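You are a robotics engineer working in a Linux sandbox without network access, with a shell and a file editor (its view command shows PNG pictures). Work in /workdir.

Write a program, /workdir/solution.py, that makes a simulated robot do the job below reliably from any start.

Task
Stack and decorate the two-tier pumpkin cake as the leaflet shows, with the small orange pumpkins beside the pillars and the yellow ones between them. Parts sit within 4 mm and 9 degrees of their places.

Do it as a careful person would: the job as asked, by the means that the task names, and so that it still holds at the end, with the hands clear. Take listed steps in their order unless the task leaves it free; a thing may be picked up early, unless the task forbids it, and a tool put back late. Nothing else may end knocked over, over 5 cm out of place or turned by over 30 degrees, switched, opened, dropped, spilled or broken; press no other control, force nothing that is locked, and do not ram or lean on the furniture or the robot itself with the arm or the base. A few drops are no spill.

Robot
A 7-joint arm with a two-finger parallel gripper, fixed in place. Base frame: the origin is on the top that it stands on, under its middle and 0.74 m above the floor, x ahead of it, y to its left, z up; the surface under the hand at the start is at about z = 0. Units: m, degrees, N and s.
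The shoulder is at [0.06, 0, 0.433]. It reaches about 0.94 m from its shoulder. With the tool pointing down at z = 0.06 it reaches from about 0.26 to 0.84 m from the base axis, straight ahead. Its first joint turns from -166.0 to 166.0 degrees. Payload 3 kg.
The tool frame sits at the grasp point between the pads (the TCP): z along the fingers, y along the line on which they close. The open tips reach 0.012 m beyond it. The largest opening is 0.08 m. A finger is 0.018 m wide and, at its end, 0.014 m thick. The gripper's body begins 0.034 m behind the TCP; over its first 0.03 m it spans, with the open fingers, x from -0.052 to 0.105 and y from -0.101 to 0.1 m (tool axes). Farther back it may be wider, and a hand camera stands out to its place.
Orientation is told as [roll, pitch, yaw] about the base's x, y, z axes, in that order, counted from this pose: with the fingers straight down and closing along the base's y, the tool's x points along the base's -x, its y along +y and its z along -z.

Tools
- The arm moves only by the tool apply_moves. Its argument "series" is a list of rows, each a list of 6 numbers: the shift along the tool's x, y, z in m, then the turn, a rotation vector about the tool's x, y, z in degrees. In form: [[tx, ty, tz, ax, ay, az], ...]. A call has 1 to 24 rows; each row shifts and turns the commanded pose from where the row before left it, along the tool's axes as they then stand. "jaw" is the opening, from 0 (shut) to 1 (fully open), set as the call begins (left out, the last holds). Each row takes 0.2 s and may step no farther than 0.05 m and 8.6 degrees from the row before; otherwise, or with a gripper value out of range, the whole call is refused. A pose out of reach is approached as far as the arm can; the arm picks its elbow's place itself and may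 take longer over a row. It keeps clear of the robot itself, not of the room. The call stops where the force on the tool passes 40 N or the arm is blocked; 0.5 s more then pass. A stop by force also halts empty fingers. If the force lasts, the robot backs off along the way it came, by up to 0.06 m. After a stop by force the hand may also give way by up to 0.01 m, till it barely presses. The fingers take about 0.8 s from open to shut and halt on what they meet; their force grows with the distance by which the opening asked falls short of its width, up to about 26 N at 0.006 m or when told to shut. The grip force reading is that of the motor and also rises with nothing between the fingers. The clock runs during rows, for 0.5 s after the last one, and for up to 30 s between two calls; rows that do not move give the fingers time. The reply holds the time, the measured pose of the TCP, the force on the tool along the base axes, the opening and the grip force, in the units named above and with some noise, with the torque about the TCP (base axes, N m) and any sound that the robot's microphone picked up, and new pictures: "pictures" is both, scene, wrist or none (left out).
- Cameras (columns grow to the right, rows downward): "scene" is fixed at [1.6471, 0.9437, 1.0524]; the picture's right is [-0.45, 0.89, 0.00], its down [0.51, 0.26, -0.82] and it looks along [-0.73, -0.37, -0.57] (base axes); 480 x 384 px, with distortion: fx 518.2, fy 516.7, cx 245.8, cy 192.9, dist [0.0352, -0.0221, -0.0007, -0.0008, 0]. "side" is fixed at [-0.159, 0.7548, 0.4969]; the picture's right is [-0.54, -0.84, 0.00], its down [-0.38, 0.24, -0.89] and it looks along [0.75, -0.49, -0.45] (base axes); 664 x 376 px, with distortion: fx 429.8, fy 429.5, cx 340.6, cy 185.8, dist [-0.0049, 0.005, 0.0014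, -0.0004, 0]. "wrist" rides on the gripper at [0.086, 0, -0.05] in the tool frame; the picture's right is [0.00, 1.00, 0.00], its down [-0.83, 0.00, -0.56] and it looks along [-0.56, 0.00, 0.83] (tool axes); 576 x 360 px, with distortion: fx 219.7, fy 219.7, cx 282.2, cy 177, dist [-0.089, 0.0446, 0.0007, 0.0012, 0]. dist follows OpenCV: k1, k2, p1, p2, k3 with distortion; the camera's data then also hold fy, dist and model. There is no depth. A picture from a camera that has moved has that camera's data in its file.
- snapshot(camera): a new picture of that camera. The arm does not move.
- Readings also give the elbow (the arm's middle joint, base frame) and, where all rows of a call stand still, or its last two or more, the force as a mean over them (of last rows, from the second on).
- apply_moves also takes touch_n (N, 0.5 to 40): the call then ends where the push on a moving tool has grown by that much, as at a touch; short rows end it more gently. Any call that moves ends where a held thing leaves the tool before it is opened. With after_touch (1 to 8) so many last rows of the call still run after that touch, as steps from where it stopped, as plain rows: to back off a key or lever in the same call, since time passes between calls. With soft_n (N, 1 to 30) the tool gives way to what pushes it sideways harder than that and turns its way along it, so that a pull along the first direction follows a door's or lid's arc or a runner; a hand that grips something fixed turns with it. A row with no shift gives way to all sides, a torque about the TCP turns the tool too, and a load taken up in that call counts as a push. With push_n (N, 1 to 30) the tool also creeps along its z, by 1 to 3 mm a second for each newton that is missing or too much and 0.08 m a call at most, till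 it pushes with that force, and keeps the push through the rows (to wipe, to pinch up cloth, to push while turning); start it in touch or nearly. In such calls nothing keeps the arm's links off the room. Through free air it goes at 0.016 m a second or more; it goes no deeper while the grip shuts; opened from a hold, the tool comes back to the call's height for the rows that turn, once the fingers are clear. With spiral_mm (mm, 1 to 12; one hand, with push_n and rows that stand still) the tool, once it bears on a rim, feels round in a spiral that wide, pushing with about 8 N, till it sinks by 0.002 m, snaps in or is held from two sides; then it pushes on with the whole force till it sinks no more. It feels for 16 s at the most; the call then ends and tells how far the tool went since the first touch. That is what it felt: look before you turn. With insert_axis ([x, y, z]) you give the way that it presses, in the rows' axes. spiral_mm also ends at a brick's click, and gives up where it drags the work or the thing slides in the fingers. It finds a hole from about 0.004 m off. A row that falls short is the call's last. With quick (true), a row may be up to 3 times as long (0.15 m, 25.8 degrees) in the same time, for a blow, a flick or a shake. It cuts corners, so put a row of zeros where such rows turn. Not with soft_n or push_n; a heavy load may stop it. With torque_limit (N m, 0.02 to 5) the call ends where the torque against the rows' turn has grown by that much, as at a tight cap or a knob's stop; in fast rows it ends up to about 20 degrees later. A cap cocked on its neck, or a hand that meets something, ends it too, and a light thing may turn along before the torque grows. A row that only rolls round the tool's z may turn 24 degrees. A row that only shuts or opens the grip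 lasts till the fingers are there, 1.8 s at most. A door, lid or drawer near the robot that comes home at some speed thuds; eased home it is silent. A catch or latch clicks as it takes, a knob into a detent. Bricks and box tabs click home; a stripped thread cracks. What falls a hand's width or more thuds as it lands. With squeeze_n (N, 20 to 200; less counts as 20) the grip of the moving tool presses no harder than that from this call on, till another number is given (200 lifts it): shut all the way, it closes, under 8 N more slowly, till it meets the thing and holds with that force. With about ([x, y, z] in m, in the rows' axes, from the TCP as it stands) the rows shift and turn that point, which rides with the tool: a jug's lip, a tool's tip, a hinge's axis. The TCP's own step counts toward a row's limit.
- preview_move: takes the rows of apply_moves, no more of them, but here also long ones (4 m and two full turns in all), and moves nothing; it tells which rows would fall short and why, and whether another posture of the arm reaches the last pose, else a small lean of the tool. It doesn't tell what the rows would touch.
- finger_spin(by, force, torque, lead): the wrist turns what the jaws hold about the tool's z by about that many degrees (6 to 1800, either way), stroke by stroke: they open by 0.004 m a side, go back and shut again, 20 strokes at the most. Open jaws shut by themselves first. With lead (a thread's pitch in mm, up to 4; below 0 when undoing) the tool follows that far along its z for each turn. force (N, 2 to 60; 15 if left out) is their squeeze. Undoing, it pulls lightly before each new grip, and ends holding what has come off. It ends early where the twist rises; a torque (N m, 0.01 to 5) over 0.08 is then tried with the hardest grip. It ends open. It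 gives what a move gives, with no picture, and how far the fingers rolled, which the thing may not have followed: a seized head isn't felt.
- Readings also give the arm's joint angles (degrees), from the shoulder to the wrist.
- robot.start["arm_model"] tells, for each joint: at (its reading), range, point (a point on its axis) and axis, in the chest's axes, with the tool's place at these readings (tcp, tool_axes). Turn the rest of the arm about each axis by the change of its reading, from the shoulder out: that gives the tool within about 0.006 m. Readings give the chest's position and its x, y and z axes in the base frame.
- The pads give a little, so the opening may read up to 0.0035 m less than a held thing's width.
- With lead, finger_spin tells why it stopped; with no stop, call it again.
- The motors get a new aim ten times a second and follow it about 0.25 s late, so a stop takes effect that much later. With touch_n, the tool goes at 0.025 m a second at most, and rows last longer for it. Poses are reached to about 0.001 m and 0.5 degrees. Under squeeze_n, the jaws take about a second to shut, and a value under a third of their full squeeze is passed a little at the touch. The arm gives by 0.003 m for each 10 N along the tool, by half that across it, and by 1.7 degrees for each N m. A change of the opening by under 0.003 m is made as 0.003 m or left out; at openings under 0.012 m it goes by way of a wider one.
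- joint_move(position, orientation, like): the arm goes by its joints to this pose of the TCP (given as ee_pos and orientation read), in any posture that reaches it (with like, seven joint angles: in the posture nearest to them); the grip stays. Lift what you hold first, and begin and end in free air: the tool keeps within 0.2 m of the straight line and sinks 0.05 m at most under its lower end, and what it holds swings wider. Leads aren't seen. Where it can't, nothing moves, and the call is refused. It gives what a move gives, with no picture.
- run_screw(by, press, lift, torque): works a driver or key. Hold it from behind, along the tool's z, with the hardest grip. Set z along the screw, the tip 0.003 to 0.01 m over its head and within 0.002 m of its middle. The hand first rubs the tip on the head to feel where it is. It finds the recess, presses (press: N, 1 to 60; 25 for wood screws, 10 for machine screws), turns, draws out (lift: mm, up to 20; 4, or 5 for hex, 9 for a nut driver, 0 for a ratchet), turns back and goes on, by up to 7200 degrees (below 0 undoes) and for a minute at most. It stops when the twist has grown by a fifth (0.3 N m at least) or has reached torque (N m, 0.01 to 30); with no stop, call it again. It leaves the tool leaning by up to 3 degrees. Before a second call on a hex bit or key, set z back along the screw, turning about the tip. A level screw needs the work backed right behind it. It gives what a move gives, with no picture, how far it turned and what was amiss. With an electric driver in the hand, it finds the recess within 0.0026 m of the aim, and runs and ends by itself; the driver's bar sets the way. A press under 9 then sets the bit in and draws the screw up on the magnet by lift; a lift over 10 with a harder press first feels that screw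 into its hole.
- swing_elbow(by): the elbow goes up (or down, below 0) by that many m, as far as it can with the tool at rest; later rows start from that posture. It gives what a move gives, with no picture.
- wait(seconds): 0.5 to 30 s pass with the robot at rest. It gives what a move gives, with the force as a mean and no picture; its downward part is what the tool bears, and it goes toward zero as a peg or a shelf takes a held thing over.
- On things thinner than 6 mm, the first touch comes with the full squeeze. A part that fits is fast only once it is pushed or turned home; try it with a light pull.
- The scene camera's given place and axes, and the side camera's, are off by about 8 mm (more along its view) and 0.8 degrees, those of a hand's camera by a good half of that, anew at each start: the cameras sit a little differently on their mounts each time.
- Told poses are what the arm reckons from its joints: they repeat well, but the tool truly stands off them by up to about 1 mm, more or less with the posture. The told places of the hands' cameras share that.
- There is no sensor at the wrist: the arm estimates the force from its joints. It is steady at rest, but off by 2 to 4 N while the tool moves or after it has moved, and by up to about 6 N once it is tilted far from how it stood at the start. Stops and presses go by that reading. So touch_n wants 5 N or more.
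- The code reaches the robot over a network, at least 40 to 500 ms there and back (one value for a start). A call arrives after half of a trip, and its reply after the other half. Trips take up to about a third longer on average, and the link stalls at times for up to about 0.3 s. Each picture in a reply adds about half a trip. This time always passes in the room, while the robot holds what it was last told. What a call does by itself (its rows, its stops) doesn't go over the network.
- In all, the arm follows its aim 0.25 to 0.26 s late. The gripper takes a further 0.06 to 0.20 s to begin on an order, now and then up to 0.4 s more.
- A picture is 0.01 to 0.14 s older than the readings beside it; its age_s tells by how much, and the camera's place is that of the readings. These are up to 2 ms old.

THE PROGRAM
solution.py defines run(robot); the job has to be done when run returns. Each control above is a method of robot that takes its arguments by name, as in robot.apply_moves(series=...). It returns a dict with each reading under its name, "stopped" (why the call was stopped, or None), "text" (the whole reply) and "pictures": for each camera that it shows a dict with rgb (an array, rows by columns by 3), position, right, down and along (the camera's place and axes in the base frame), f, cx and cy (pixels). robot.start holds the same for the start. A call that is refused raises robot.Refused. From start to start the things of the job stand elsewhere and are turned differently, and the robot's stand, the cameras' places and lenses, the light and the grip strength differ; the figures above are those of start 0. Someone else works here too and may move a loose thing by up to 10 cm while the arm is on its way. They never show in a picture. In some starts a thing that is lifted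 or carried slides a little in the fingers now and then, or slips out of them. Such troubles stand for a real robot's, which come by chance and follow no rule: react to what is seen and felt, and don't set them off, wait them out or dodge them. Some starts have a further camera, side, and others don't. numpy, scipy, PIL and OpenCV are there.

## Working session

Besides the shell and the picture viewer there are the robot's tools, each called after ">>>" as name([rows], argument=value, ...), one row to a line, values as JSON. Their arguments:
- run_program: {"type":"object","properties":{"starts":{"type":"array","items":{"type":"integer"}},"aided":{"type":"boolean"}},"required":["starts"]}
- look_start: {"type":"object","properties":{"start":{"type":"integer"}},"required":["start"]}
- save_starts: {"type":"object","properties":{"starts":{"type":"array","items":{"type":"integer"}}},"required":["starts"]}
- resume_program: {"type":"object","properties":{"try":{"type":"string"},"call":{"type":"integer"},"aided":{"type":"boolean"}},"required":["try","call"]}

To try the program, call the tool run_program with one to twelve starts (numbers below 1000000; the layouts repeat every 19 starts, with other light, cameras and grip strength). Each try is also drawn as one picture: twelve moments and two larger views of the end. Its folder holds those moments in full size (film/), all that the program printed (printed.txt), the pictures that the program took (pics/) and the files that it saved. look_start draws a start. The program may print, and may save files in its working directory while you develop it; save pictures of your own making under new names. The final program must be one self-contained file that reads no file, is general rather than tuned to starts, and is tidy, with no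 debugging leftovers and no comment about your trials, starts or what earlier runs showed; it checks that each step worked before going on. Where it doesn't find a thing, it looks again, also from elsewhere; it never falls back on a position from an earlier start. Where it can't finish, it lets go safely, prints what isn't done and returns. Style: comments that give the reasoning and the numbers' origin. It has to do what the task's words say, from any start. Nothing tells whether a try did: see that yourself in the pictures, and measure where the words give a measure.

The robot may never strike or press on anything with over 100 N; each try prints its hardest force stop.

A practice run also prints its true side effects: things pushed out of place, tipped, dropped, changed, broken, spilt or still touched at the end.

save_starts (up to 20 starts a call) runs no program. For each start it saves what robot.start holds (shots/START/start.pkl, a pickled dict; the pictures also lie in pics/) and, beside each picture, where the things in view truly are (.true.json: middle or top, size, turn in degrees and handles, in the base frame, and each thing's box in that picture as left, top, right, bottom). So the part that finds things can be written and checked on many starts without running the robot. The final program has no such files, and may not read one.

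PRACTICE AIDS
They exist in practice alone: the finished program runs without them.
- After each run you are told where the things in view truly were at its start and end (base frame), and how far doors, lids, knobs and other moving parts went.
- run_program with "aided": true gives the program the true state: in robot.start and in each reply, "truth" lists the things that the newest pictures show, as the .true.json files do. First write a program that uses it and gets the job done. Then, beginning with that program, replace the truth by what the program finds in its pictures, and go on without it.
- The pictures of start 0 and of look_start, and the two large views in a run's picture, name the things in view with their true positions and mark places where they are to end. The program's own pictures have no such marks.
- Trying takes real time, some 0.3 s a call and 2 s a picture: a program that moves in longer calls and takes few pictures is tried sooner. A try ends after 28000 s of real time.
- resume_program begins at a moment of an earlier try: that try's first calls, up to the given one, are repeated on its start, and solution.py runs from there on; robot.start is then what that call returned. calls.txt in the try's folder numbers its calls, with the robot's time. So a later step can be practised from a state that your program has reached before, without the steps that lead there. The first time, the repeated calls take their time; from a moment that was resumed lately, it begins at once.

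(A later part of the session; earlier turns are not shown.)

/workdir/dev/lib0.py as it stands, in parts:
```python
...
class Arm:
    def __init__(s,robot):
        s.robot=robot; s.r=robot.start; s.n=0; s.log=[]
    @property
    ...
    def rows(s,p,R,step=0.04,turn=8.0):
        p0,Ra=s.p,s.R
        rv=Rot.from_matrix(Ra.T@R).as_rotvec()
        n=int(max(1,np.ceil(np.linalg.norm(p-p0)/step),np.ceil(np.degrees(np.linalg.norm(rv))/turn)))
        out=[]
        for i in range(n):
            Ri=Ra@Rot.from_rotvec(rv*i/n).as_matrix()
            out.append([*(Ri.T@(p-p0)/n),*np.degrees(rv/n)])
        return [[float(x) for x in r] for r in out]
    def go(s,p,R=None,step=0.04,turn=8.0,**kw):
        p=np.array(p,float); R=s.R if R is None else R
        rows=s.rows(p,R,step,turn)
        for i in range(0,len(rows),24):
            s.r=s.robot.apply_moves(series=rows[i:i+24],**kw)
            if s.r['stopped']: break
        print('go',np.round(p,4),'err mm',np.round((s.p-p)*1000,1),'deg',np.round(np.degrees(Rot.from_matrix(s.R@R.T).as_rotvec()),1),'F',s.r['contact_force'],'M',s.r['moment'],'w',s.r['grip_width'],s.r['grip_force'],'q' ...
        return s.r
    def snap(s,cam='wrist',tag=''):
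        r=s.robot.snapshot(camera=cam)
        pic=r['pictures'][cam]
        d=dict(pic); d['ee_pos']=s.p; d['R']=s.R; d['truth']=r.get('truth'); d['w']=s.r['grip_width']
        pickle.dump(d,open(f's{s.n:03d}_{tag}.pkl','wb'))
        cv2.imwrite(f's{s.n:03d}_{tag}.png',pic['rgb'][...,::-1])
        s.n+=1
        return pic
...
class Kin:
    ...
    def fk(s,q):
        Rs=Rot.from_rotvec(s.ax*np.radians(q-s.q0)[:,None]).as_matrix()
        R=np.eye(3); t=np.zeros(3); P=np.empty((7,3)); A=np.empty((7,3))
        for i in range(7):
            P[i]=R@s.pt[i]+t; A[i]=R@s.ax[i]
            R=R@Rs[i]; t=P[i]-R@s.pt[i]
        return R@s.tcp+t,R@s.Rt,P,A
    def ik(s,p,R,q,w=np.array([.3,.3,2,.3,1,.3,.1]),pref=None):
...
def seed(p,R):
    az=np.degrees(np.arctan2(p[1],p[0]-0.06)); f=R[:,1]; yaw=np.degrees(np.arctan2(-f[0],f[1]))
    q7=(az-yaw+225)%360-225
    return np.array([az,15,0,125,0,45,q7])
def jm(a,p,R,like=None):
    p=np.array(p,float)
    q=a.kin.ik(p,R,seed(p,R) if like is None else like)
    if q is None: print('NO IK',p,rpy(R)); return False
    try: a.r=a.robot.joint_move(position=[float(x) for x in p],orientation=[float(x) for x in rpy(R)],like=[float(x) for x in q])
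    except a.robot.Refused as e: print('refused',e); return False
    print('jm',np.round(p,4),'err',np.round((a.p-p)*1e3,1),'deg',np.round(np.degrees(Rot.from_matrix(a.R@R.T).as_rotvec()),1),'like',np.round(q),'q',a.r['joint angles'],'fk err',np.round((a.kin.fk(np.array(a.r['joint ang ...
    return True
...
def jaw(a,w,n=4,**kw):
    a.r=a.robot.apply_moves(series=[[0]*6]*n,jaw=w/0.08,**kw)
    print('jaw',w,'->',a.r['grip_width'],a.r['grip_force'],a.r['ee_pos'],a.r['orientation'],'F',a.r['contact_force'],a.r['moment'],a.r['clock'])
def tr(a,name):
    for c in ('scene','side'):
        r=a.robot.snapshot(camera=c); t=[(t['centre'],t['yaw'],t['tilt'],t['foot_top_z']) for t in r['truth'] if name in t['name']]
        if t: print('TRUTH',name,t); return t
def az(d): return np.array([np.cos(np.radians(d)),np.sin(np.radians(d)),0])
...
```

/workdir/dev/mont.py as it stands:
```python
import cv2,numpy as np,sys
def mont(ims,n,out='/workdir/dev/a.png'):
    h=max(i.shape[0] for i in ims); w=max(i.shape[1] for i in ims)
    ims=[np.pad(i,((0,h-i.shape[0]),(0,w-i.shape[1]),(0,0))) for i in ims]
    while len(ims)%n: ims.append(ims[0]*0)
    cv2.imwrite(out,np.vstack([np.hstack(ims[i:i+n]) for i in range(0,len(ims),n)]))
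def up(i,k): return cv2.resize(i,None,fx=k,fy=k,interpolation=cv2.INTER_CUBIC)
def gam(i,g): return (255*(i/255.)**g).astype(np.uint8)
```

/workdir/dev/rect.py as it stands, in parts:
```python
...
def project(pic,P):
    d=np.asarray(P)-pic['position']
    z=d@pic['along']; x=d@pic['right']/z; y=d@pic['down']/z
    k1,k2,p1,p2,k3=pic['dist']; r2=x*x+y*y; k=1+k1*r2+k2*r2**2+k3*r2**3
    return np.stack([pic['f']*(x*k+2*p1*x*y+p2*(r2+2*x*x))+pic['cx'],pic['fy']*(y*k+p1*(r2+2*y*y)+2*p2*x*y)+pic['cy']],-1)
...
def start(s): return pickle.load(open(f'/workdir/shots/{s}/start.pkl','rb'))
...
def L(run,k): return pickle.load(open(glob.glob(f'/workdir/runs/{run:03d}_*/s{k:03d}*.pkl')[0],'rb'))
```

```bash
cd /workdir; sed -e 's/ q \[[^]]*\]//; s/like \[[^]]*\]//; s/fk err \[[^]]*\]//; s/ M \[[^]]*\]//; s/None \[\]//' runs/006_start0/printed.txt | cut -c1-240 | head -110
```

```text
go [ 0.5078 -0.0248  0.3707] err mm [-0.2  0.2  0.5] deg [0. 0. 0.] F [0.3, -0.4, 1.0] w 0.0799 0.0 t 1.3 
jm [0.45 0.25 0.36] err [0.  0.4 0.3] deg [-0.1 -0.  -0.2]   F [0.9, -0.3, 1.7] t 4.2 None
jm [0.465 0.255 0.16 ] err [ 0.2 -0.2 -0.4] deg [-0.   0.1 -0.3]   F [1.4, 0.5, 3.1] t 5.9 None
small [0.4 0. ] [ 0.2  0.2 -0.5] [1.3, 0.3, 3.2] [0.0, 0.0, 29.7]
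small [0.8 0. ] [ 1.2  0.2 -0.3] [1.2, 0.7, 2.9] [0.0, 0.0, 29.7]
small [1.2 0. ] [ 1.2  0.2 -0.3] [1.3, 0.7, 3.0] [0.0, 0.0, 29.7]
small [1.6 0. ] [ 1.2  0.2 -0.3] [1.2, 0.7, 2.9] [0.0, 0.0, 29.7]
small [2. 0.] [ 2.3  0.3 -0.4] [1.6, 0.6, 2.7] [0.0, 0.0, 29.7]
small [2.4 0. ] [ 2.1  0.3 -0.4] [1.6, 0.5, 2.6] [0.0, 0.0, 29.7]
small [2.8 0. ] [ 3.2  0.2 -0.3] [1.0, 0.6, 2.5] [0.0, 0.0, 29.7]
small [2.4 0. ] [ 2.3  0.3 -0.5] [0.8, 0.6, 2.6] [0.0, 0.0, 29.7]
small [2. 0.] [ 2.5  0.3 -0.5] [1.0, 0.3, 2.3] [0.0, 0.0, 29.7]
small [1.6 0. ] [ 1.   0.5 -0.3] [0.3, 0.0, 1.7] [0.0, 0.0, 29.7]
small [1.2 0. ] [ 1.2  0.5 -0.3] [0.3, 0.1, 1.6] [0.0, 0.0, 29.7]
small [0.8 0. ] [ 1.1  0.4 -0.3] [0.2, 0.1, 1.7] [0.0, 0.0, 29.7]
small [0.4 0. ] [ 0.4  0.1 -0.2] [0.0, -0.3, 1.7] [0.0, 0.0, 29.7]
small [0. 0.] [ 0.5  0.2 -0.1] [0.0, -0.3, 1.8] [0.0, 0.0, 29.7]
small [-0.4  0. ] [-0.9  0.1 -0.4] [-0.2, -0.5, 2.1] [0.0, 0.0, 29.7]
small [-0.8  0. ] [-0.6  0.1 -0.5] [-0.4, -0.8, 2.0] [0.0, 0.0, 29.7]
small [-1.2  0. ] [-1.3  0.1 -0.4] [-0.1, -0.7, 1.6] [0.0, 0.0, 29.7]
small [1.8 0. ] [ 1.6  0.2 -0.2] [0.9, -0.5, 2.2] [0.0, 0.0, 29.7]
small [-1.2  0. ] [-1.3  0.2 -0.5] [-0.3, -1.4, 1.7] [0.0, 0.0, 29.7]
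small [4.8 0. ] [ 4.7  0.3 -0.2] [1.1, -0.4, 1.1] [0.0, 0.0, 29.7]
small [-1.2  0. ] [-1.7  0.1 -0.2] [-0.2, -1.2, 1.1] [0.0, 0.0, 29.7]
small [-1.2  0. ] [-1.4  0.1 -0.1] [-0.3, -1.2, 1.1] [0.0, 0.0, 29.7]
small [-1.2  0. ] [-1.4  0.1 -0.1] [-0.1, -1.2, 1.2] [0.0, 0.0, 29.7]
small [0.  0.4] [0. 0. 0.] [0.0, -1.3, 1.2] [0.0, 0.0, 29.7]
small [0.  0.8] [0.1 0.7 0.2] [0.1, -1.4, 1.3] [0.0, 0.0, 29.7]
small [0.  1.2] [0.1 0.7 0.2] [0.2, -1.3, 1.4] [0.0, 0.0, 29.7]
small [0.  1.6] [-0.2  2.   0. ] [0.4, -1.1, 1.7] [0.0, 0.0, 29.7]
small [0. 2.] [-0.2  2.   0.1] [0.3, -1.1, 1.7] [0.0, 0.0, 29.7]
small [0.  2.4] [-0.2  2.   0. ] [0.3, -1.0, 1.8] [0.0, 0.0, 29.7]
small [0.  2.8] [0.1 2.9 0.3] [0.7, -1.4, 1.7] [0.0, 0.0, 29.7]
small [0.  2.4] [0.1 2.9 0.3] [0.6, -1.3, 1.8] [0.0, 0.0, 29.7]
small [0. 2.] [-0.1  1.9  0.2] [0.7, -0.7, 1.2] [0.0, 0.0, 29.7]
small [0.  1.6] [-0.1  1.9  0.2] [0.6, -0.7, 1.2] [0.0, 0.0, 29.7]
small [0.  1.2] [-0.1  1.9  0.2] [0.6, -0.8, 1.3] [0.0, 0.0, 29.7]
small [0.  0.8] [0.  0.8 0.2] [0.4, -0.3, 1.6] [0.0, 0.0, 29.7]
small [0.  0.4] [0.  0.8 0.2] [0.5, -0.4, 1.5] [0.0, 0.0, 29.7]
small [0. 0.] [0.3 0.3 0. ] [0.3, 0.7, 0.9] [0.0, 0.0, 29.7]
small [ 0.  -0.4] [0.1 0.4 0. ] [0.4, 0.7, 1.2] [0.0, 0.0, 29.7]
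small [ 0.  -0.8] [ 0.1 -0.4 -0.2] [0.5, 1.1, 1.4] [0.0, 0.0, 29.7]
small [ 0.  -1.2] [ 0.1 -0.4 -0.2] [0.5, 1.1, 1.4] [0.0, 0.0, 29.7]
small [0.  1.8] [ 0.2  1.9 -0.3] [1.8, 0.6, 1.4] [0.0, 0.0, 29.7]
small [ 0.  -1.2] [ 0.  -1.  -0.2] [1.0, 0.9, 1.7] [0.0, 0.0, 29.7]
small [0.  4.8] [ 0.9  4.7 -0.3] [2.1, 0.5, 1.7] [0.0, 0.0, 29.7]
small [ 0.  -1.2] [ 0.3 -1.3 -0.1] [1.3, 1.5, 1.0] [0.0, 0.0, 29.7]
small [ 0.  -1.2] [ 0.2 -1.4 -0.3] [1.3, 1.4, 1.1] [0.0, 0.0, 29.7]
small [ 0.  -1.2] [ 0.2 -1.4 -0.2] [1.3, 1.4, 1.1] [0.0, 0.0, 29.7]
jm [0.4663 0.2542 0.1719] err [0.1 0.5 0.2] deg [-0.1 -0.2 -0.2]   F [1.2, -0.8, 1.2] t 48.9 None
jm [0.4775 0.2622 0.2154] err [-0.3 -0.   0. ] deg [ 0.1 -0.   0.3]   F [0.0, -0.2, 1.1] t 52.7 None
jm [0.465  0.2374 0.1698] err [ 0.3  0.3 -0.1] deg [ 0.1  0.2 -0. ]   F [1.5, 1.3, 1.1] t 57.4 None
jm [0.488  0.2417 0.2132] err [ 0.1 -0.1  0.1] deg [-0.2 -0.1  0.3]   F [1.2, 0.8, 0.2] t 60.7 None
jm [0.4637 0.2542 0.1719] err [ 0.  -0.1 -0.7] deg [-0.  -0.1 -0. ]   F [1.4, -1.4, 2.0] t 64.4 None
jm [0.4497 0.2462 0.1698] err [-0.1  0.6 -0.2] deg [-0.1  0.2  0. ]   F [0.1, -0.5, 1.2] t 71.0 None
jm [0.674 0.355 0.198] err [-0.3  0.   0.4] deg [-0.   0.3  0.2]   F [0.5, -0.1, 1.0] t 74.6 None
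go [0.6706 0.3487 0.1497] err mm [0.6 0.1 0.4] deg [ 0.3 -0.3 -0.3] F [0.1, -0.5, 0.6] w 0.04 0.2 t 76.0 
go [0.6706 0.3487 0.1497] err mm [ 0.   0.4 -0.6] deg [-0.1  0.2  0.2] F [0.6, -0.8, 0.6] w 0.04 0.0 t 76.9 
go [0.684 0.355 0.118] err mm [0.4 0.1 0.2] deg [ 0.2 -0.1 -0.3] F [1.2, -0.9, 0.4] w 0.04 0.0 t 78.6 
go [0.684 0.355 0.118] err mm [-0.6 -0.8 -0.4] deg [-0.4 -0.1  0.1] F [1.0, -0.8, 1.0] w 0.04 0.1 t 79.5 
jaw 0 -> 0.0148 25.8 [0.6834, 0.3545, 0.1176] [-0.3, -24.9, 25.2] F [1.0, -0.8, 0.6] [0.07, 0.17, 0.04] 81.7
go [0.684 0.355 0.148] err mm [ 0.1 -0.4 -0.4] deg [0.2 0.1 0.1] F [2.0, -0.6, -0.5] w 0.0148 25.8 t 84.1 
go [0.684 0.355 0.238] err mm [-0.3 -0.2  0.4] deg [-0.3 -0.2  0. ] F [0.7, -1.1, -0.7] w 0.0148 25.7 t 85.8 
jm [0.5029 0.2769 0.228 ] err [ 0.2  0.2 -0.4] deg [-0.2 -0.1  0.1]   F [1.3, -1.0, 0.3] t 88.1 None
go [0.5029 0.2769 0.19  ] err mm [-0.6 -0.4  0.4] deg [0.2 0.1 0. ] F [1.1, -1.3, 1.1] w 0.0148 26.1 t 89.2 
go [0.5029 0.2769 0.19  ] err mm [0.3 0.6 0.1] deg [-0.2  0.   0.1] F [0.6, -1.3, 0.7] w 0.0148 25.8 t 90.1 
go [0.5029 0.2769 0.184 ] err mm [-0.1 -0.3 -0.6] deg [ 0.2  0.1 -0.4] F [1.2, 0.0, 0.7] w 0.0148 25.8 t 91.5 
go [0.5029 0.2769 0.181 ] err mm [-0.  -0.7  0.1] deg [0.2 0.1 0.1] F [2.1, 0.1, 1.7] w 0.0148 26.1 t 92.4 
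go [0.5029 0.2769 0.178 ] err mm [0.2 0.5 0.3] deg [-0.1 -0.   0.2] F [1.6, -0.2, 0.6] w 0.0148 26.0 t 93.3 
go [0.5029 0.2769 0.173 ] err mm [-0.   0.5 -0.2] deg [-0.2 -0.1  0.1] F [1.0, -1.0, 1.1] w 0.0148 26.1 t 94.4 
go [0.5029 0.2769 0.158 ] err mm [0.1 0.  0.4] deg [ 0.1  0.  -0.3] F [0.5, -1.5, 0.5] w 0.0148 26.0 t 95.8 
go [0.5029 0.2769 0.138 ] err mm [-0.   0.4  0.4] deg [0.1 0.  0.2] F [1.2, -1.2, 0.8] w 0.0148 25.8 t 97.5 
go [0.5029 0.2769 0.123 ] err mm [ 0.2  0.1 -0.9] deg [-0.2 -0.1 -0.3] F [0.7, 0.1, 0.8] w 0.0148 26.1 t 99.0 
go [0.5029 0.2769 0.118 ] err mm [ 0.1 -0.3  1.1] deg [0.5 0.1 0.3] F [0.4, 2.0, 1.0] w 0.0148 26.3 t 99.9 
jaw 0.035 -> 0.0346 0.0 [0.5034, 0.2761, 0.1181] [0.3, -25.0, 25.1] F [0.5, -0.8, -0.1] [0.22, 0.22, 0.07] 101.9
go [0.5034 0.2761 0.1981] err mm [-0.5  0.  -0.3] deg [ 0.1 -0.1  0. ] F [0.6, -0.4, -0.4] w 0.0346 0.1 t 102.9 
TRUTH pillar [([0.504, 0.278, 0.07], -177.0, 0, [0.012, 0.127]), ([0.749, 0.358, 0.07], -177.0, 0, [0.012, 0.127]), ([0.814, 0.362, 0.07], -177.0, 0, [0.012, 0.127])]
jm [0.739 0.358 0.198] err [ 0.2 -0.2  0. ] deg [0.1 0.2 0.2]   F [0.8, -1.5, 0.0] t 105.7 None
go [0.7356 0.3517 0.1497] err mm [0.3 0.4 0.3] deg [-0.3 -0.  -0.2] F [-0.5, -1.3, -0.5] w 0.0396 0.0 t 107.2 
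go [0.7356 0.3517 0.1497] err mm [-0.2 -0.2  0.3] deg [ 0.4 -0.2  0.1] F [0.4, -0.8, 0.0] w 0.0396 0.0 t 108.1 
go [0.749 0.358 0.118] err mm [-0.4  0.  -1. ] deg [-0.   0.3  0. ] F [0.0, -0.9, 1.5] w 0.0396 0.0 t 109.8 
go [0.749 0.358 0.118] err mm [ 0.3  0.1 -0.1] deg [-0.2 -0.4  0.1] F [0.4, -1.0, 0.9] w 0.0396 0.1 t 111.5 
jaw 0 -> 0.0148 25.8 [0.7491, 0.358, 0.119] [-0.4, -25.3, 25.3] F [0.4, -0.8, -0.2] [0.1, 0.21, -0.1] 114.4
go [0.749 0.358 0.148] err mm [-0.1 -0.5 -0.3] deg [ 0.1  0.2 -0.4] F [0.1, -1.4, -1.0] w 0.0148 26.3 t 116.7 
go [0.749 0.358 0.238] err mm [ 0.6 -0.1  0.3] deg [0.1 0.3 0.1] F [1.6, -1.1, 0.0] w 0.0148 25.6 t 118.3 
jm [0.465  0.2112 0.228 ] err [-0.2 -0.2  0.3] deg [0.2 0.2 0.2]   F [1.0, -0.1, -0.1] t 121.5 None
go [0.465  0.2112 0.19  ] err mm [ 0.2 -0.1 -0.1] deg [-0.2  0.  -0.3] F [0.5, -1.0, 1.8] w 0.0148 26.2 t 122.6 
go [0.465  0.2112 0.19  ] err mm [ 0.1 -0.2  0.4] deg [ 0.  -0.4  0.2] F [0.7, -0.8, 1.0] w 0.0148 25.8 t 123.5 
go [0.465  0.2112 0.184 ] err mm [-0.2  0.8 -0.6] deg [-0.2  0.  -0.3] F [0.8, -0.8, 1.7] w 0.0148 24.9 t 124.9 
go [0.465  0.2112 0.181 ] err mm [ 0.3 -0.2  0.2] deg [0.  0.1 0.2] F [0.0, -0.3, 0.7] w 0.0148 26.2 t 125.8 
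go [0.465  0.2112 0.178 ] err mm [-0.3 -0.7 -0.4] deg [0.  0.1 0.1] F [1.0, -0.1, 1.0] w 0.0148 25.8 t 126.6 
go [0.465  0.2112 0.173 ] err mm [-0.2  0.3 -0.2] deg [-0.   0.1 -0.3] F [1.5, -1.2, 0.3] w 0.0148 25.9 t 127.5 
go [0.465  0.2112 0.158 ] err mm [ 0.2 -0.5  0.8] deg [ 0.1 -0.3  0.2] F [1.6, -0.4, 1.5] w 0.0148 26.5 t 128.8 
go [0.465  0.2112 0.138 ] err mm [-0.1  0.7 -0.1] deg [-0.   0.1 -0.2] F [1.3, -2.3, 1.1] w 0.0148 25.9 t 130.5 
go [0.465  0.2112 0.123 ] err mm [ 0.2  0.2 -0.4] deg [ 0.1  0.2 -0.2] F [1.3, -2.9, 0.9] w 0.0148 25.4 t 131.8 
go [0.465  0.2112 0.118 ] err mm [-0.5  0.3  0. ] deg [0.  0.1 0.3] F [1.1, -1.2, 0.9] w 0.0148 25.8 t 132.7 
jaw 0.035 -> 0.0346 0.0 [0.4645, 0.2114, 0.1179] [0.1, -24.9, 25.2] F [0.8, -1.1, 1.1] [0.1, 0.27, 0.01] 134.5
go [0.4645 0.2114 0.1979] err mm [-0.5 -0.3 -0.4] deg [0.1 0.  0.1] F [0.4, -0.2, 0.0] w 0.0346 0.0 t 135.8 
TRUTH pillar [([0.504, 0.278, 0.07], -177.0, 0, [0.012, 0.127]), ([0.464, 0.21, 0.07], -177.0, 0, [0.012, 0.127]), ([0.814, 0.362, 0.07], -177.0, 0, [0.012, 0.127])]
jm [0.804 0.362 0.198] err [ 0.3 -0.4 -0.1] deg [0.3 0.2 0.2]   F [-0.9, -1.3, 0.2] t 139.5 None
go [0.8006 0.3557 0.1497] err mm [-0.2  0.4 -0.1] deg [-0.  -0.1 -0.3] F [0.6, 0.2, 1.5] w 0.0396 0.0 t 141.1 
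go [0.8006 0.3557 0.1497] err mm [ 0.  -0.2 -0.2] deg [-0.2 -0.1  0.2] F [0.9, 0.0, 1.2] w 0.0396 0.1 t 142.0 
go [0.814 0.362 0.118] err mm [0.  0.3 0.6] deg [-0.1 -0.   0.2] F [1.7, -0.4, 1.0] w 0.0396 0.1 t 143.8 
go [0.814 0.362 0.118] err mm [-0.2  0.2  0.3] deg [-0.1 -0.  -0.3] F [2.0, -0.9, 0.8] w 0.0396 0.0 t 144.6 
jaw 0 -> 0.0148 26.1 [0.8138, 0.3623, 0.1182] [-0.1, -25.0, 24.7] F [2.0, -0.8, 0.7] [0.05, 0.32, 0.03] 146.8
go [0.814 0.362 0.148] err mm [-0.1 -0.6  0. ] deg [-0.  -0.1  0.2] F [0.6, -1.0, -0.3] w 0.0148 25.9 t 149.0 
go [0.814 0.362 0.238] err mm [ 0.2 -0.5 -0.4] deg [-0.1 -0.   0.2] F [0.1, 0.3, 0.4] w 0.0148 26.3 t 150.7 
jm [0.4271 0.2769 0.228 ] err [-0.3 -0.8 -0.1] deg [-0.2  0.1 -0. ]   F [-0.1, -1.0, 0.0] t 154.3 None
go [0.4271 0.2769 0.19  ] err mm [0.1 1.2 0.5] deg [ 0.3 -0.2 -0. ] F [0.1, -0.7, -0.4] w 0.0148 26.0 t 155.4 
go [0.4271 0.2769 0.19  ] err mm [ 0.  -0.7 -0.5] deg [-0.3  0.2 -0.1] F [0.9, -1.1, 0.3] w 0.0148 25.9 t 156.3 
```

```bash
cd /workdir/dev; ls ../runs/006_start0/*.png | xargs -n1 basename | tr '\n' ' '; python3 -c "
from mont import *; import glob
fs=sorted(glob.glob('../runs/006_start0/s0*.png')); I=[cv2.imread(f) for f in fs]
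mont([up(gam(I[k][::-1,::-1][0:330,170:420],.8),2) for k in (6,7,8,9,10,11,23,24)],4)
"
```

```text
film.png s000_cake.png s001_cake.png s002_cake.png s003_cake.png s004_cake.png s005_cake.png s006_pil.png s007_pil.png s008_pil.png s009_pil.png s010_held.png s011_over.png s012_pil.png s013_pil.png s014_pil.png s015_pil.png s016_held.png s017_over.png s018_pil.png s019_pil.png s020_pil.png s021_pil.png s022_held.png s023_over.png s024_stop.png 
```

View /workdir/dev/a.png

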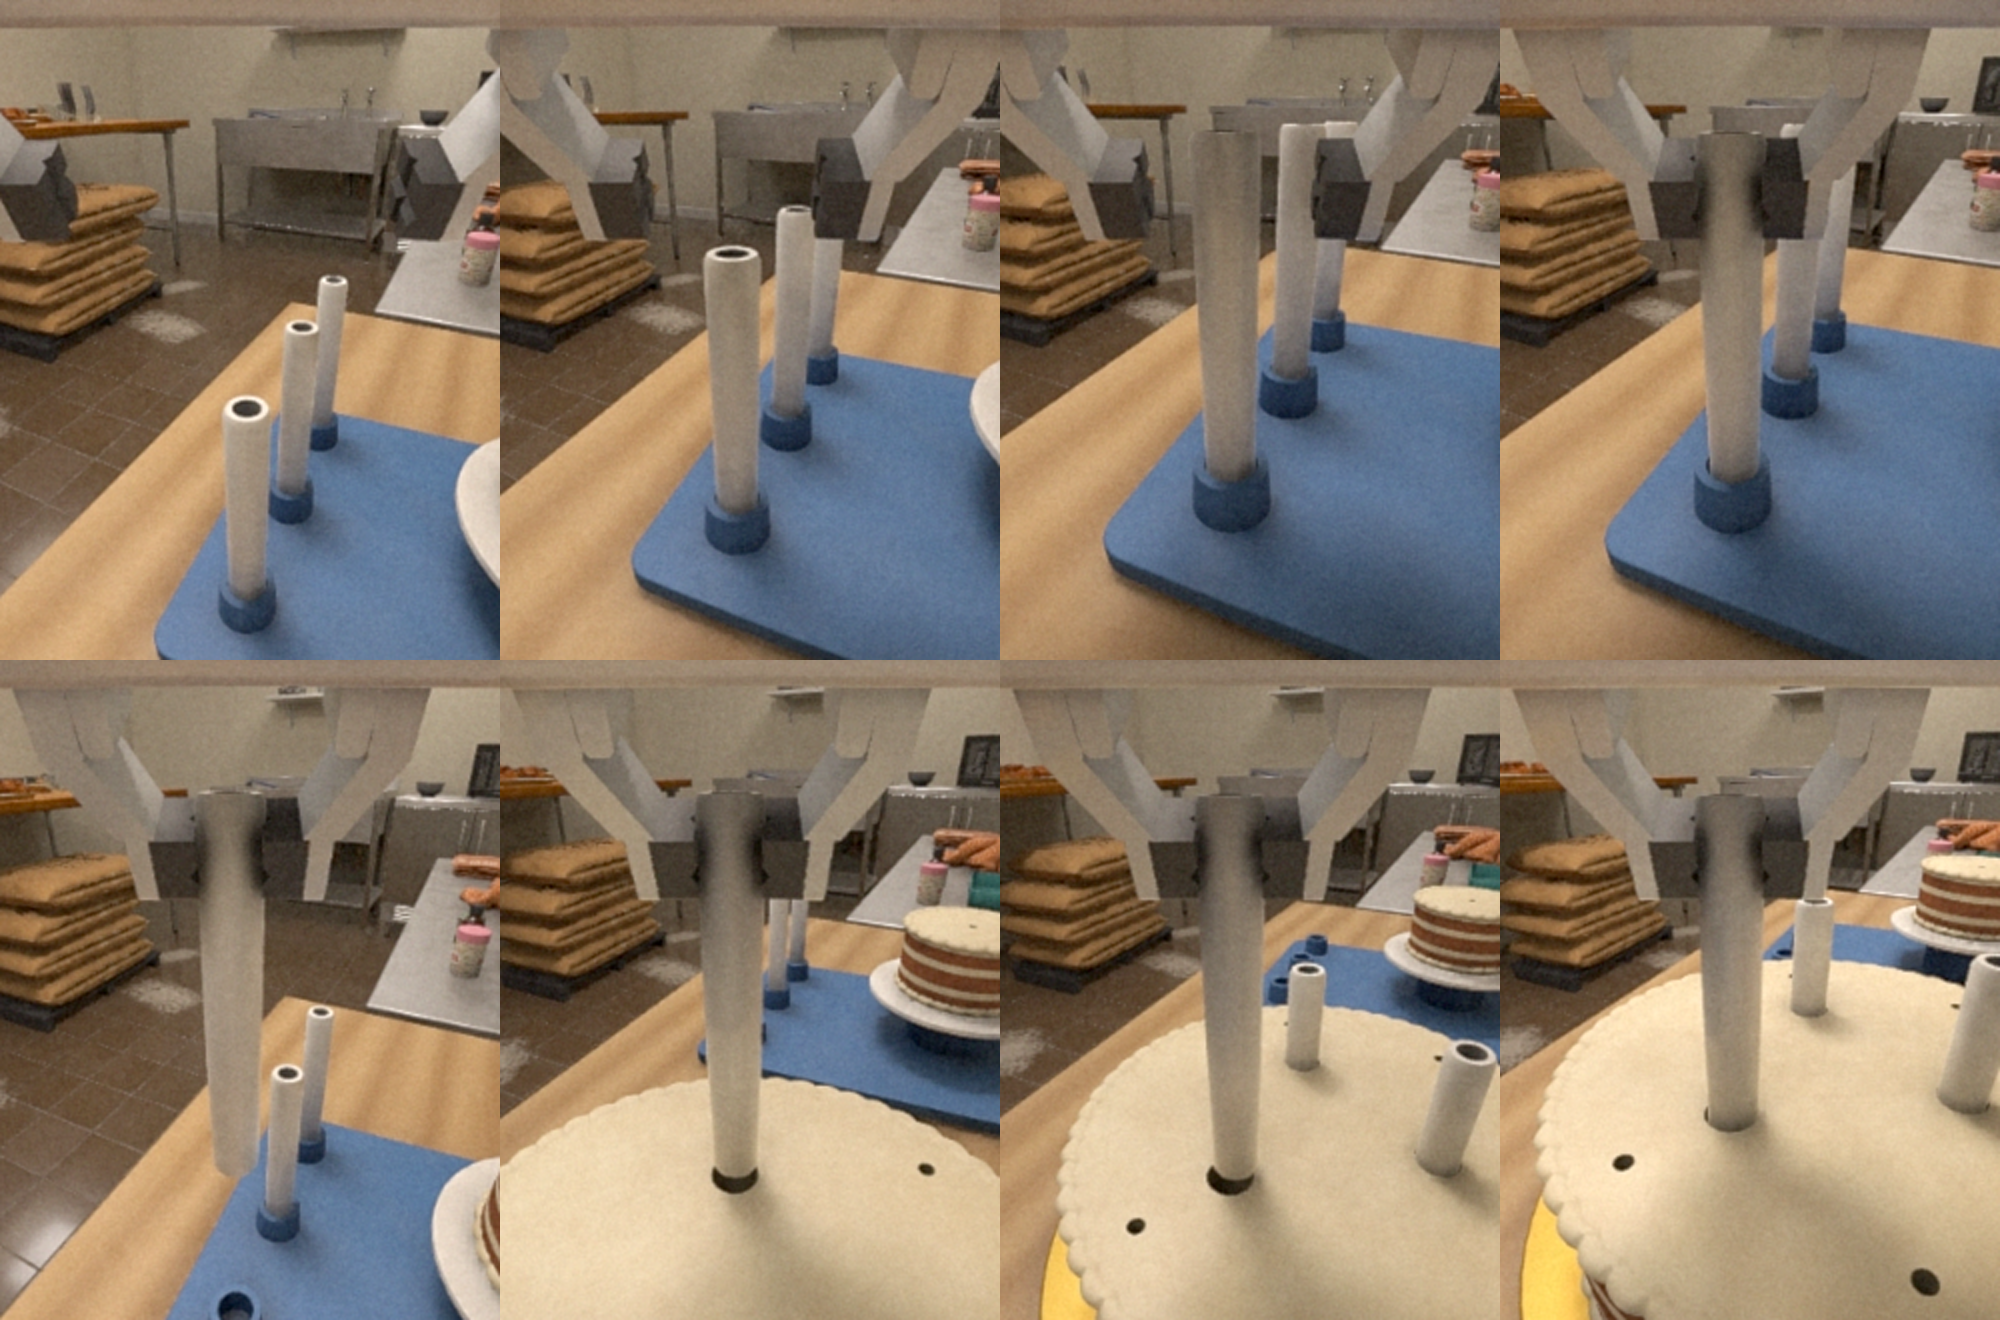

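```bash
cd /workdir/dev; cat > ba.py <<'EOF'
from rect import *; from mont import *
from scipy.optimize import least_squares
from scipy.spatial.transform import Rotation as Rot
from scipy.ndimage import map_coordinates
np.set_printoptions(suppress=True,precision=4,linewidth=200)
def circ(pic,c,r,z,span):
    g=pic['rgb'].astype(float).mean(2)
    a=np.linspace(0,2*np.pi,32,endpoint=False); e=np.stack([np.cos(a),np.sin(a),0*a],1)
    c=np.array([c[0],c[1],z])
    X,Y=np.meshgrid(*[np.arange(-r-0.005,r+0.005,0.0004)]*2)
    uv=project(pic,c+np.stack([X,Y,0*X],-1)); v=map_coordinates(g,[uv[...,1],uv[...,0]],order=1)
    if uv[...,1].max()>245 or uv.min()<0: return None
    m=v<0.6*np.percentile(v,80)
    if m.sum()<20: return None
    c=c+[X[m].mean(),Y[m].mean(),0]
    for it in range(2):
        t=np.linspace(r-span,r+span,41)
        uv=project(pic,c+e[:,None]*t[None,:,None]); v=map_coordinates(g,[uv[...,1],uv[...,0]],order=3)
        lev=(v[:,:6].mean(1)+v[:,-6:].mean(1))/2
        k=np.array([np.interp(l,np.maximum.accumulate(x),t) for x,l in zip(v,lev)])
        s=np.linalg.lstsq(np.c_[e[:,:2],np.ones(32)],k,rcond=None)[0]
        c[:2]+=s[:2]; r=s[2]
    return project(pic,c),r
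if __name__=='__main__':
  for run,ks,C in ((6,range(6),(0.465,0.255)),(4,range(3),(0.465,0.205))):
    pics=[L(run,k) for k in ks]
    H=[(0.045,a,0.0085) for a in (30,150,270)]+[(0.081,a,0.003) for a in (30,150,210,270,330)]
    obs=[]
    for i,p in enumerate(pics):
        for j,(r,a,hr) in enumerate(H):
            o=circ(p,np.array(C)+r*np.array([np.cos(np.radians(a)),np.sin(np.radians(a))]),hr,0.075,0.002)
            if o: obs.append((i,j,o[0],o[1]))
    print(len(obs),np.array([o[3] for o in obs])*1e3)
    def res(x,free=True):
        out=[]
        P=[]
        for i,p in enumerate(pics):
            R=np.stack([p['right'],p['down'],p['along']],1); q=dict(p); d=x[12+6*i:18+6*i]
            q['position']=p['position']+R@(x[:3]+d[:3]); R=R@Rot.from_rotvec(x[3:6]+d[3:]).as_matrix(); q['right'],q['down'],q['along']=R.T; P.append(q)
            out+=list(d[:3]/0.0005)+list(d[3:]/0.0008)
        for i,j,uv,_ in obs:
            r=x[10] if j<3 else x[11]; a=np.radians(H[j][1])+x[9]
            out+=list((project(P[i],x[6:9]+[r*np.cos(a),r*np.sin(a),0])-uv)/0.12)
        return np.r_[out,x[:3]/0.004,x[3:6]/0.008]
    s=least_squares(res,np.r_[np.zeros(6),C,0.075,0,0.045,0.081,np.zeros(6*len(pics))],x_scale=1e-3)
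    sd=np.sqrt(np.diag(np.linalg.inv(s.jac.T@s.jac)))
    print(s.x[:12]*1e3,'\n',sd[:12]*1e3,'\nrms px',np.sqrt(np.mean(s.fun[6*len(pics):-6]**2))*0.12); print(s.x[12:].reshape(-1,6)*1e3)
EOF
python3 ba.py
```

```text
47 [8.0931 8.1575 8.1044 2.7172 2.7939 2.9183 2.7961 2.6606 8.0497 8.0767 8.1209 2.6441 2.7392 2.7708 2.7067 7.9775 7.9758 8.1383 2.6243 2.6138 2.7862 2.8956 2.8305 8.0699 8.0083 8.098  2.733  2.4661
 2.6304 2.7656 2.8363 8.1942 8.1181 8.1126 2.8191 2.7811 2.6661 2.7498 2.9514 8.0255 8.1097 8.1435 2.5395 2.8006 2.9081 2.836  2.632 ]
[ -3.7106   0.1433  -6.4899  -6.478    2.4961   3.7281 464.3761 255.1505  77.8892  -2.6237  44.6926  80.4272] 
 [0.4492 0.7168 1.4963 0.7555 2.2645 2.6619 0.2246 0.2252 1.2409 3.3858 0.4214 0.7575] 
rms px 0.05143298621390498
[[-0.0198  0.0086 -0.1171  0.3331 -0.1392 -0.1439]
 [ 0.1848  0.0687  0.1802 -0.0284  0.0982  0.0918]
 [ 0.0101  0.1543 -0.2359 -0.4046 -0.0618  0.1519]
 [-0.0271 -0.0581  0.1461 -0.1368 -0.0453  0.3133]
 [-0.0004 -0.1915  0.1062 -0.1301  0.0653 -0.2766]
 [-0.2057  0.0204 -0.1809  0.302   0.1077 -0.0991]]
24 [7.9041 7.9826 7.9993 2.4892 2.631  2.6909 2.6684 2.4808 7.9539 7.9897 7.9639 2.4235 2.4729 2.6464 2.701  2.5082 7.9762 7.9131 8.0153 2.503  2.4192 2.5389 2.7224 2.6877]
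[ -1.1411   0.0092   0.0057   0.1152   1.7866   1.2526 465.4007 204.0569  76.1485   6.7801  43.6779  78.6195] 
 [0.7937 3.9988 3.9996 1.3505 3.4624 7.2203 0.404  0.4074 9.8776 7.9183 2.1368 3.8463] 
rms px 0.047622167589190634
[[-0.0131  0.0044 -0.0201  0.0544  0.1555 -0.3961]
 [ 0.0069 -0.011   0.0301  0.0074 -0.07    0.1009]
 [-0.0117  0.0068 -0.0098 -0.0606 -0.0676  0.3077]]
```

```bash
cd /workdir; python3 - <<'EOF'
s=open('dev/lib0.py').read()
s=s.replace("s.robot=robot; s.r=robot.start; s.n=0; s.log=[]","s.robot=robot; s.r=robot.start; s.n=0; s.log=[]; s.cmd=(s.p,s.R)")
s=s.replace("p0,Ra=s.p,s.R","p0,Ra=s.cmd")
s=s.replace("""            if s.r['stopped']: break
""","""            if s.r['stopped']: break
        s.cmd=(s.p,s.R) if s.r['stopped'] else (p,R)
""")
s=s.replace("    print('jm',np.round(p,4)","    a.cmd=(p,R)\n    print('jm',np.round(p,4)")
s+='''
def side_tool(phi,th,sg):
    t=np.radians(th); e=az(phi); u=-(np.cos(t)*e+np.sin(t)*Z); n=-np.sin(t)*e+np.cos(t)*Z
    y=sg*n
    return np.stack([np.cross(y,u),y,u],1),u,n
def anyik(k,p,R,n=40):
    rng=np.random.default_rng(0); out=[]
    for i in range(n):
        q=seed(p,R); q[2]=rng.uniform(-60,60); q[4]=rng.uniform(-150,150); q[5]=rng.uniform(0,150); q[6]=rng.uniform(-200,110)
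        pref=q.copy(); pref[2]=0
        q=k.ik(p,R,q,w=np.array([0,0,2,0,0,0,0]),pref=pref)
        if q is not None and not any(np.abs(q-o).max()<15 for o in out): out.append(q)
    return out
'''
open('dev/lib0.py','w').write(s)
EOF
cd dev; python3 -c "
from lib0 import *; from rect import *
k=Kin(start(0)); np.set_printoptions(suppress=True,precision=2)
for sg in (1,-1):
  for T,phi,th,z in (([0.757,0.209],138,30,0.088),([0.757,0.209],208,22,0.088),([0.465,0.255],135,0,0.129),([0.465,0.255],85,0,0.129)):
    R,u,n=side_tool(phi,th,sg); p=np.r_[T,z]+0.06*az(phi)
    print(sg,phi,'camera side',R[:,0])
    for q in anyik(k,p,R): print('   ',np.round(q),k.fk(q)[2][[3,5]].ravel())
"
```

```text
1 138 camera side [0.67 0.74 0.  ]
    [  31.   59.   -0.   88.  -86.   56. -129.] [0.33 0.16 0.53 0.57 0.3  0.25]
1 208 camera side [-0.47  0.88  0.  ]
    [  6.  50.   7. 108. 160.  46. -87.] [0.35 0.04 0.57 0.56 0.11 0.25]
1 135 camera side [ 0.71  0.71 -0.  ]
    [  65.   51.   -0.  114.  -71.   95. -104.] [0.19 0.27 0.57 0.26 0.43 0.21]
1 85 camera side [ 1.   -0.09  0.  ]
    [  54.   77.   -0.   59.  -40.  126. -117.] [0.25 0.26 0.43 0.45 0.52 0.21]
-1 138 camera side [-0.67 -0.74  0.  ]
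    [ 31.  59.  -0.  88. -86.  56.  51.] [0.33 0.16 0.53 0.57 0.3  0.25]
-1 208 camera side [ 0.47 -0.88  0.  ]
    [  5.  50.   8. 108. 160.  46.  92.] [0.35 0.04 0.57 0.56 0.11 0.25]
-1 135 camera side [-0.71 -0.71  0.  ]
    [ 65.  51.   0. 114. -71.  95.  76.] [0.19 0.27 0.57 0.26 0.43 0.21]
-1 85 camera side [-1.    0.09  0.  ]
    [ 54.  77.  -0.  59. -40. 126.  63.] [0.25 0.26 0.43 0.45 0.52 0.21]
```

```bash
cd /workdir; tail -3 runs/006_start0/calls.txt; cat dev/lib0.py > solution.py; cat >> solution.py <<'EOF'
def run(robot):
    a=Arm(robot); st=pickle.load(open('/workdir/shots/0/start.pkl','rb')); a.kin=Kin(st)
    T=np.array([0.757,0.209,0]); phi=138; sg=1; e=az(phi); o=0.013
    def pose(al,th,w,back=0,drop=0):
        R,u,n=side_tool(phi,th,sg); al=np.radians(al)
        rim=T+(-0.03+0.098*np.cos(al))*e+(0.052+0.098*np.sin(al)-drop)*Z
        return rim+w/2*n-(0.012-o+back)*u,R
    def both(tag): a.snap(tag=tag); a.snap('scene',tag)
    jaw(a,0.08); a.go(a.p+0.1*Z)
    p,R=pose(0,33,0.08,0.03,0.002)
    jm(a,p+0.15*Z,R,like=np.array([31,50,0,88,-86,56,-129.]))
    a.go(p,R,step=0.02,touch_n=8); both('pre')
    a.go(*pose(0,33,0.08,0,0.002),step=0.005,touch_n=8); both('in')
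    for al,th,w in ((5,28,0.08),(10,24,0.08),(15,20,0.08),(15,20,0.07),(16,21,0.06),(17,22,0.05),(18,23,0.04),(19,24,0.03),(21,25,0.02),(23,25,0.012)):
        a.go(*pose(al,th,w),step=0.003,turn=1.5,jaw=w/0.08); a.snap(tag=f'a{al}')
    a.go(*pose(25,25,0.004),step=0.003); jaw(a,0); both('shut')
    p,R=a.cmd
    a.go(p+0.04*Z,R,step=0.005); both('lift')
    a.go(p+0.1*Z,side_tool(phi,0,sg)[0],step=0.006,turn=2); a.r=robot.wait(seconds=1); print(a.r['text']); both('level'); a.snap('side'); tr(a,'small cake')
    a.r=robot.wait(seconds=10); tr(a,'small cake')
EOF
```

```text
147 164.2 s apply_moves
148 165.8 s apply_moves
149 166.0 s snapshot
```

>>> resume_program(try="006_start0", call=149, aided=true)

```text
start 0: the program ran to its end; ended at 224 s after 44 calls; force stops 0; side effects: none; picture: runs/007_start0/film.png
truly, at the start (base frame, m): cake pillar middle [0.684, 0.355, 0.07], turned -177.0 degrees; cake pillar middle [0.749, 0.358, 0.07], turned -177.0 degrees; cake pillar middle [0.814, 0.362, 0.07], turned -177.0 degrees; small sugar pumpkin middle [0.262, 0.37, 0.036], turned -178.0 degrees; small sugar pumpkin middle [0.198, 0.368, 0.036], turned -178.0 degrees; small sugar pumpkin middle [0.2, 0.303, 0.036], turned -178.0 degrees; small sugar pumpkin middle [0.265, 0.305, 0.036], turned -178.0 degrees; small sugar pumpkin middle [0.133, 0.365, 0.036], turned -178.0 degrees; small sugar pumpkin middle [0.135, 0.3, 0.036], turned -178.0 degrees; small cake tier middle [0.757, 0.209, 0.073], turned -177.0 degrees; large sugar pumpkin middle [0.244, 0.21, 0.041], turned -178.0 degrees; cinnamon stick middle [0.159, 0.206, 0.032], turned -178.0 degrees; cake leaflet middle [0.465, -0.025, 0.133], turned 180.0 degrees; large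 cake tier middle [0.465, 0.255, 0.039], turned -180.0 degrees
truly, at the end (base frame, m): cake pillar middle [0.504, 0.278, 0.07], turned -177.0 degrees; cake pillar middle [0.464, 0.21, 0.07], turned -177.0 degrees; cake pillar middle [0.426, 0.277, 0.07], turned -175.0 degrees; small sugar pumpkin middle [0.262, 0.37, 0.036], turned -178.0 degrees; small sugar pumpkin middle [0.198, 0.368, 0.036], turned -178.0 degrees; small sugar pumpkin middle [0.2, 0.303, 0.036], turned -178.0 degrees; small sugar pumpkin middle [0.265, 0.305, 0.036], turned -178.0 degrees; small sugar pumpkin middle [0.133, 0.365, 0.036], turned -178.0 degrees; small sugar pumpkin middle [0.135, 0.3, 0.036], turned -178.0 degrees; small cake tier middle [0.773, 0.194, 0.075], turned -176.0 degrees; large sugar pumpkin middle [0.244, 0.21, 0.041], turned -178.0 degrees; cinnamon stick middle [0.159, 0.206, 0.032], turned -178.0 degrees; tier board middle [0.755, 0.243, 0.026], turned -177.0 degrees; large cake tier middle [0.465, 0.255, 0.039], turned 180.0 degrees; cake leaflet middle [0.465, -0.025, 0.133], turned 180.0 degrees
0799 0.3 q [  37   58   -6   88  -88   62 -126] t 189.7 None []
go [0.7185 0.2436 0.1099] err mm [ 0.3 -0.3  0.3] deg [ 0.2 -0.2  0. ] F [0.5, -4.8, -0.2] M [0.24, 0.19, 0.26] w 0.0698 0.5 q [  37   59   -6   88  -88   62 -125] t 191.0 None []
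go [0.718  0.2441 0.1067] err mm [0.1 0.6 0. ] deg [ 0.1 -0.1  0. ] F [0.1, -5.0, -0.2] M [0.12, 0.1, 0.21] w 0.0598 0.0 q [  37   59   -5   88  -87   61 -126] t 192.4 None []
go [0.7173 0.2447 0.1035] err mm [ 0.6 -0.1 -0.1] deg [-0. -0.  0.] F [-0.3, -4.1, 0.2] M [0.14, 0.01, 0.24] w 0.0497 0.2 q [  36   59   -5   88  -87   60 -126] t 193.8 None []
go [0.7165 0.2454 0.1003] err mm [-0.1  0.1  0.2] deg [-0.1  0.1  0.1] F [0.3, -3.7, 0.4] M [0.08, 0.12, 0.05] w 0.04 0.1 q [  36   59   -5   88  -87   60 -126] t 195.2 None []
go [0.7156 0.2462 0.0972] err mm [-0.1 -0.  -0.1] deg [-0.1 -0.2  0.1] F [0.4, -4.8, 0.2] M [0.1, 0.06, 0.18] w 0.0299 0.1 q [  36   59   -4   88  -86   59 -126] t 196.5 None []
go [0.7151 0.2467 0.0958] err mm [ 0.2 -0.3 -0.6] deg [-0.1 -0.1  0.1] F [0.8, -3.8, -0.1] M [0.0, 0.02, 0.27] w 0.0198 0.0 q [  35   59   -4   88  -86   58 -127] t 198.2 None []
go [0.7148 0.247  0.0953] err mm [-0.2  0.5 -0.2] deg [-0.1 -0.1  0.1] F [0.6, -3.6, 0.4] M [0.05, 0.05, 0.22] w 0.0119 0.0 q [  35   59   -4   88  -86   58 -127] t 199.6 None []
go [0.7146 0.2472 0.0948] err mm [0.1 0.2 0.3] deg [-0.1 -0.1  0.1] F [0.5, -3.7, 0.2] M [0.05, 0.02, 0.22] w 0.0119 0.1 q [  35   59   -4   88  -86   58 -127] t 200.9 None []
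jaw 0 -> 0.0 19.9 [0.7145, 0.2473, 0.0947] [65.1, 0.0, -131.9] F [0.6, -3.5, 0.3] [0.03, 0.12, 0.21] 202.8
go [0.7146 0.2472 0.1348] err mm [-0.4 -0.1 -1.1] deg [-0.1 -0.1  0.1] F [0.5, -5.1, -0.6] M [0.14, 0.15, 0.02] w 0.0 20.2 q [  35   54   -4   92  -85   58 -129] t 205.9 None []
go [0.7146 0.2472 0.1948] err mm [ 0.1  0.5 -0.4] deg [-0.   0.3 -0.1] F [1.3, -5.8, -4.0] M [-0.13, -0.31, 0.16] w 0.0 20.1 q [  46   56  -11   91  -92   78 -122] t 209.8 None []
clock: 211.5
ee_pos: [0.7147, 0.2477, 0.1943]
orientation: [89.8, -0.2, -132.1]
contact_force: [1.2, -5.8, -4.3]
mean force: [1.29, -5.77, -4.14]
moment: [-0.14, -0.33, 0.16]
grip_width: 0.0
grip_force: 20.9
joint angles: [45.6, 56.0, -11.0, 91.4, -92.1, 77.6, -122.4]
elbow: [0.2861, 0.2081, 0.5428]
chest position: [-0.0001, -0.0001, 0.433]
chest axes: [[1.0, 0.0, 0.0], [0.0, 1.0, 0.0], [0.0, 0.0, 1.0]]
TRUTH small cake [([0.773, 0.194, 0.075], -176.0, 12, [0.023, 0.128])]
TRUTH small cake [([0.773, 0.194, 0.075], -176.0, 12, [0.023, 0.128])]
```

```bash
cd /workdir/dev; cat > pr.sh <<'EOF'
sed -e 's/ q \[[^]]*\]//; s/like \[[^]]*\]//; s/fk err \[[^]]*\]//; s/ deg \[[^]]*\]//; s/ M \[[^]]*\]//; s/None \[\]//' /workdir/runs/$1*/printed.txt | cut -c1-200
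EOF
sh pr.sh 007 | head -9; python3 -c "
from mont import *; import glob
fs=sorted(glob.glob('../runs/007_start0/s0*.png')); I=[cv2.imread(f) for f in fs]
print([f[-12:] for f in fs])
mont([up(gam(np.rot90(I[k][60:360,100:480],1),.8),1.3) for k in (0,2,4,5,6,7,9,11,13,14)],5)
"
```

```text
jaw 0.08 -> 0.0796 0.2 [0.4282, 0.2756, 0.2398] [-0.5, -25.2, 25.2] F [0.6, -0.3, 0.3] [0.13, 0.27, -0.03] 168.2
go [0.4282 0.2756 0.3398] err mm [-0.2  0.5 -0.2] F [1.1, -0.5, -0.4] w 0.0796 0.2 t 170.0 
jm [0.7046 0.2562 0.2493] err [ 0.4 -0.2 -0. ]   F [-0.8, -4.4, -0.1] t 174.5 None
go [0.7046 0.2562 0.0993] err mm [ 0.5 -0.2  0.8] F [0.7, -4.0, 0.4] w 0.0796 0.1 t 181.2 
go [0.7233 0.2394 0.083 ] err mm [-0.3 -0.5  0.1] F [0.0, -2.9, 0.9] w 0.0796 0.0 t 183.8 
go [0.7214 0.2411 0.0954] err mm [ 0.   0.3 -0.2] F [1.1, -3.8, -2.0] w 0.0799 0.2 t 186.1 
go [0.7203 0.242  0.1052] err mm [ 0.7 -0.   0.8] F [0.7, -3.6, -3.3] w 0.0799 0.1 t 187.9 
go [0.7198 0.2425 0.1146] err mm [-0.   0.2  0.7] F [0.4, -3.9, -2.1] w 0.0799 0.3 t 189.7 
go [0.7185 0.2436 0.1099] err mm [ 0.3 -0.3  0.3] F [0.5, -4.8, -0.2] w 0.0698 0.5 t 191.0 
['s000_pre.png', 's001_pre.png', '/s002_in.png', '/s003_in.png', '/s004_a5.png', 's005_a10.png', 's006_a15.png', 's007_a15.png', 's008_a16.png', 's009_a17.png', 's010_a18.png', 's011_a19.png', 's012_a21.png', 's013_a23.png', '014_shut.png', '015_shut.png', '016_lift.png', '017_lift.png', '18_level.png', '19_level.png', 't0/s020_.png']
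```

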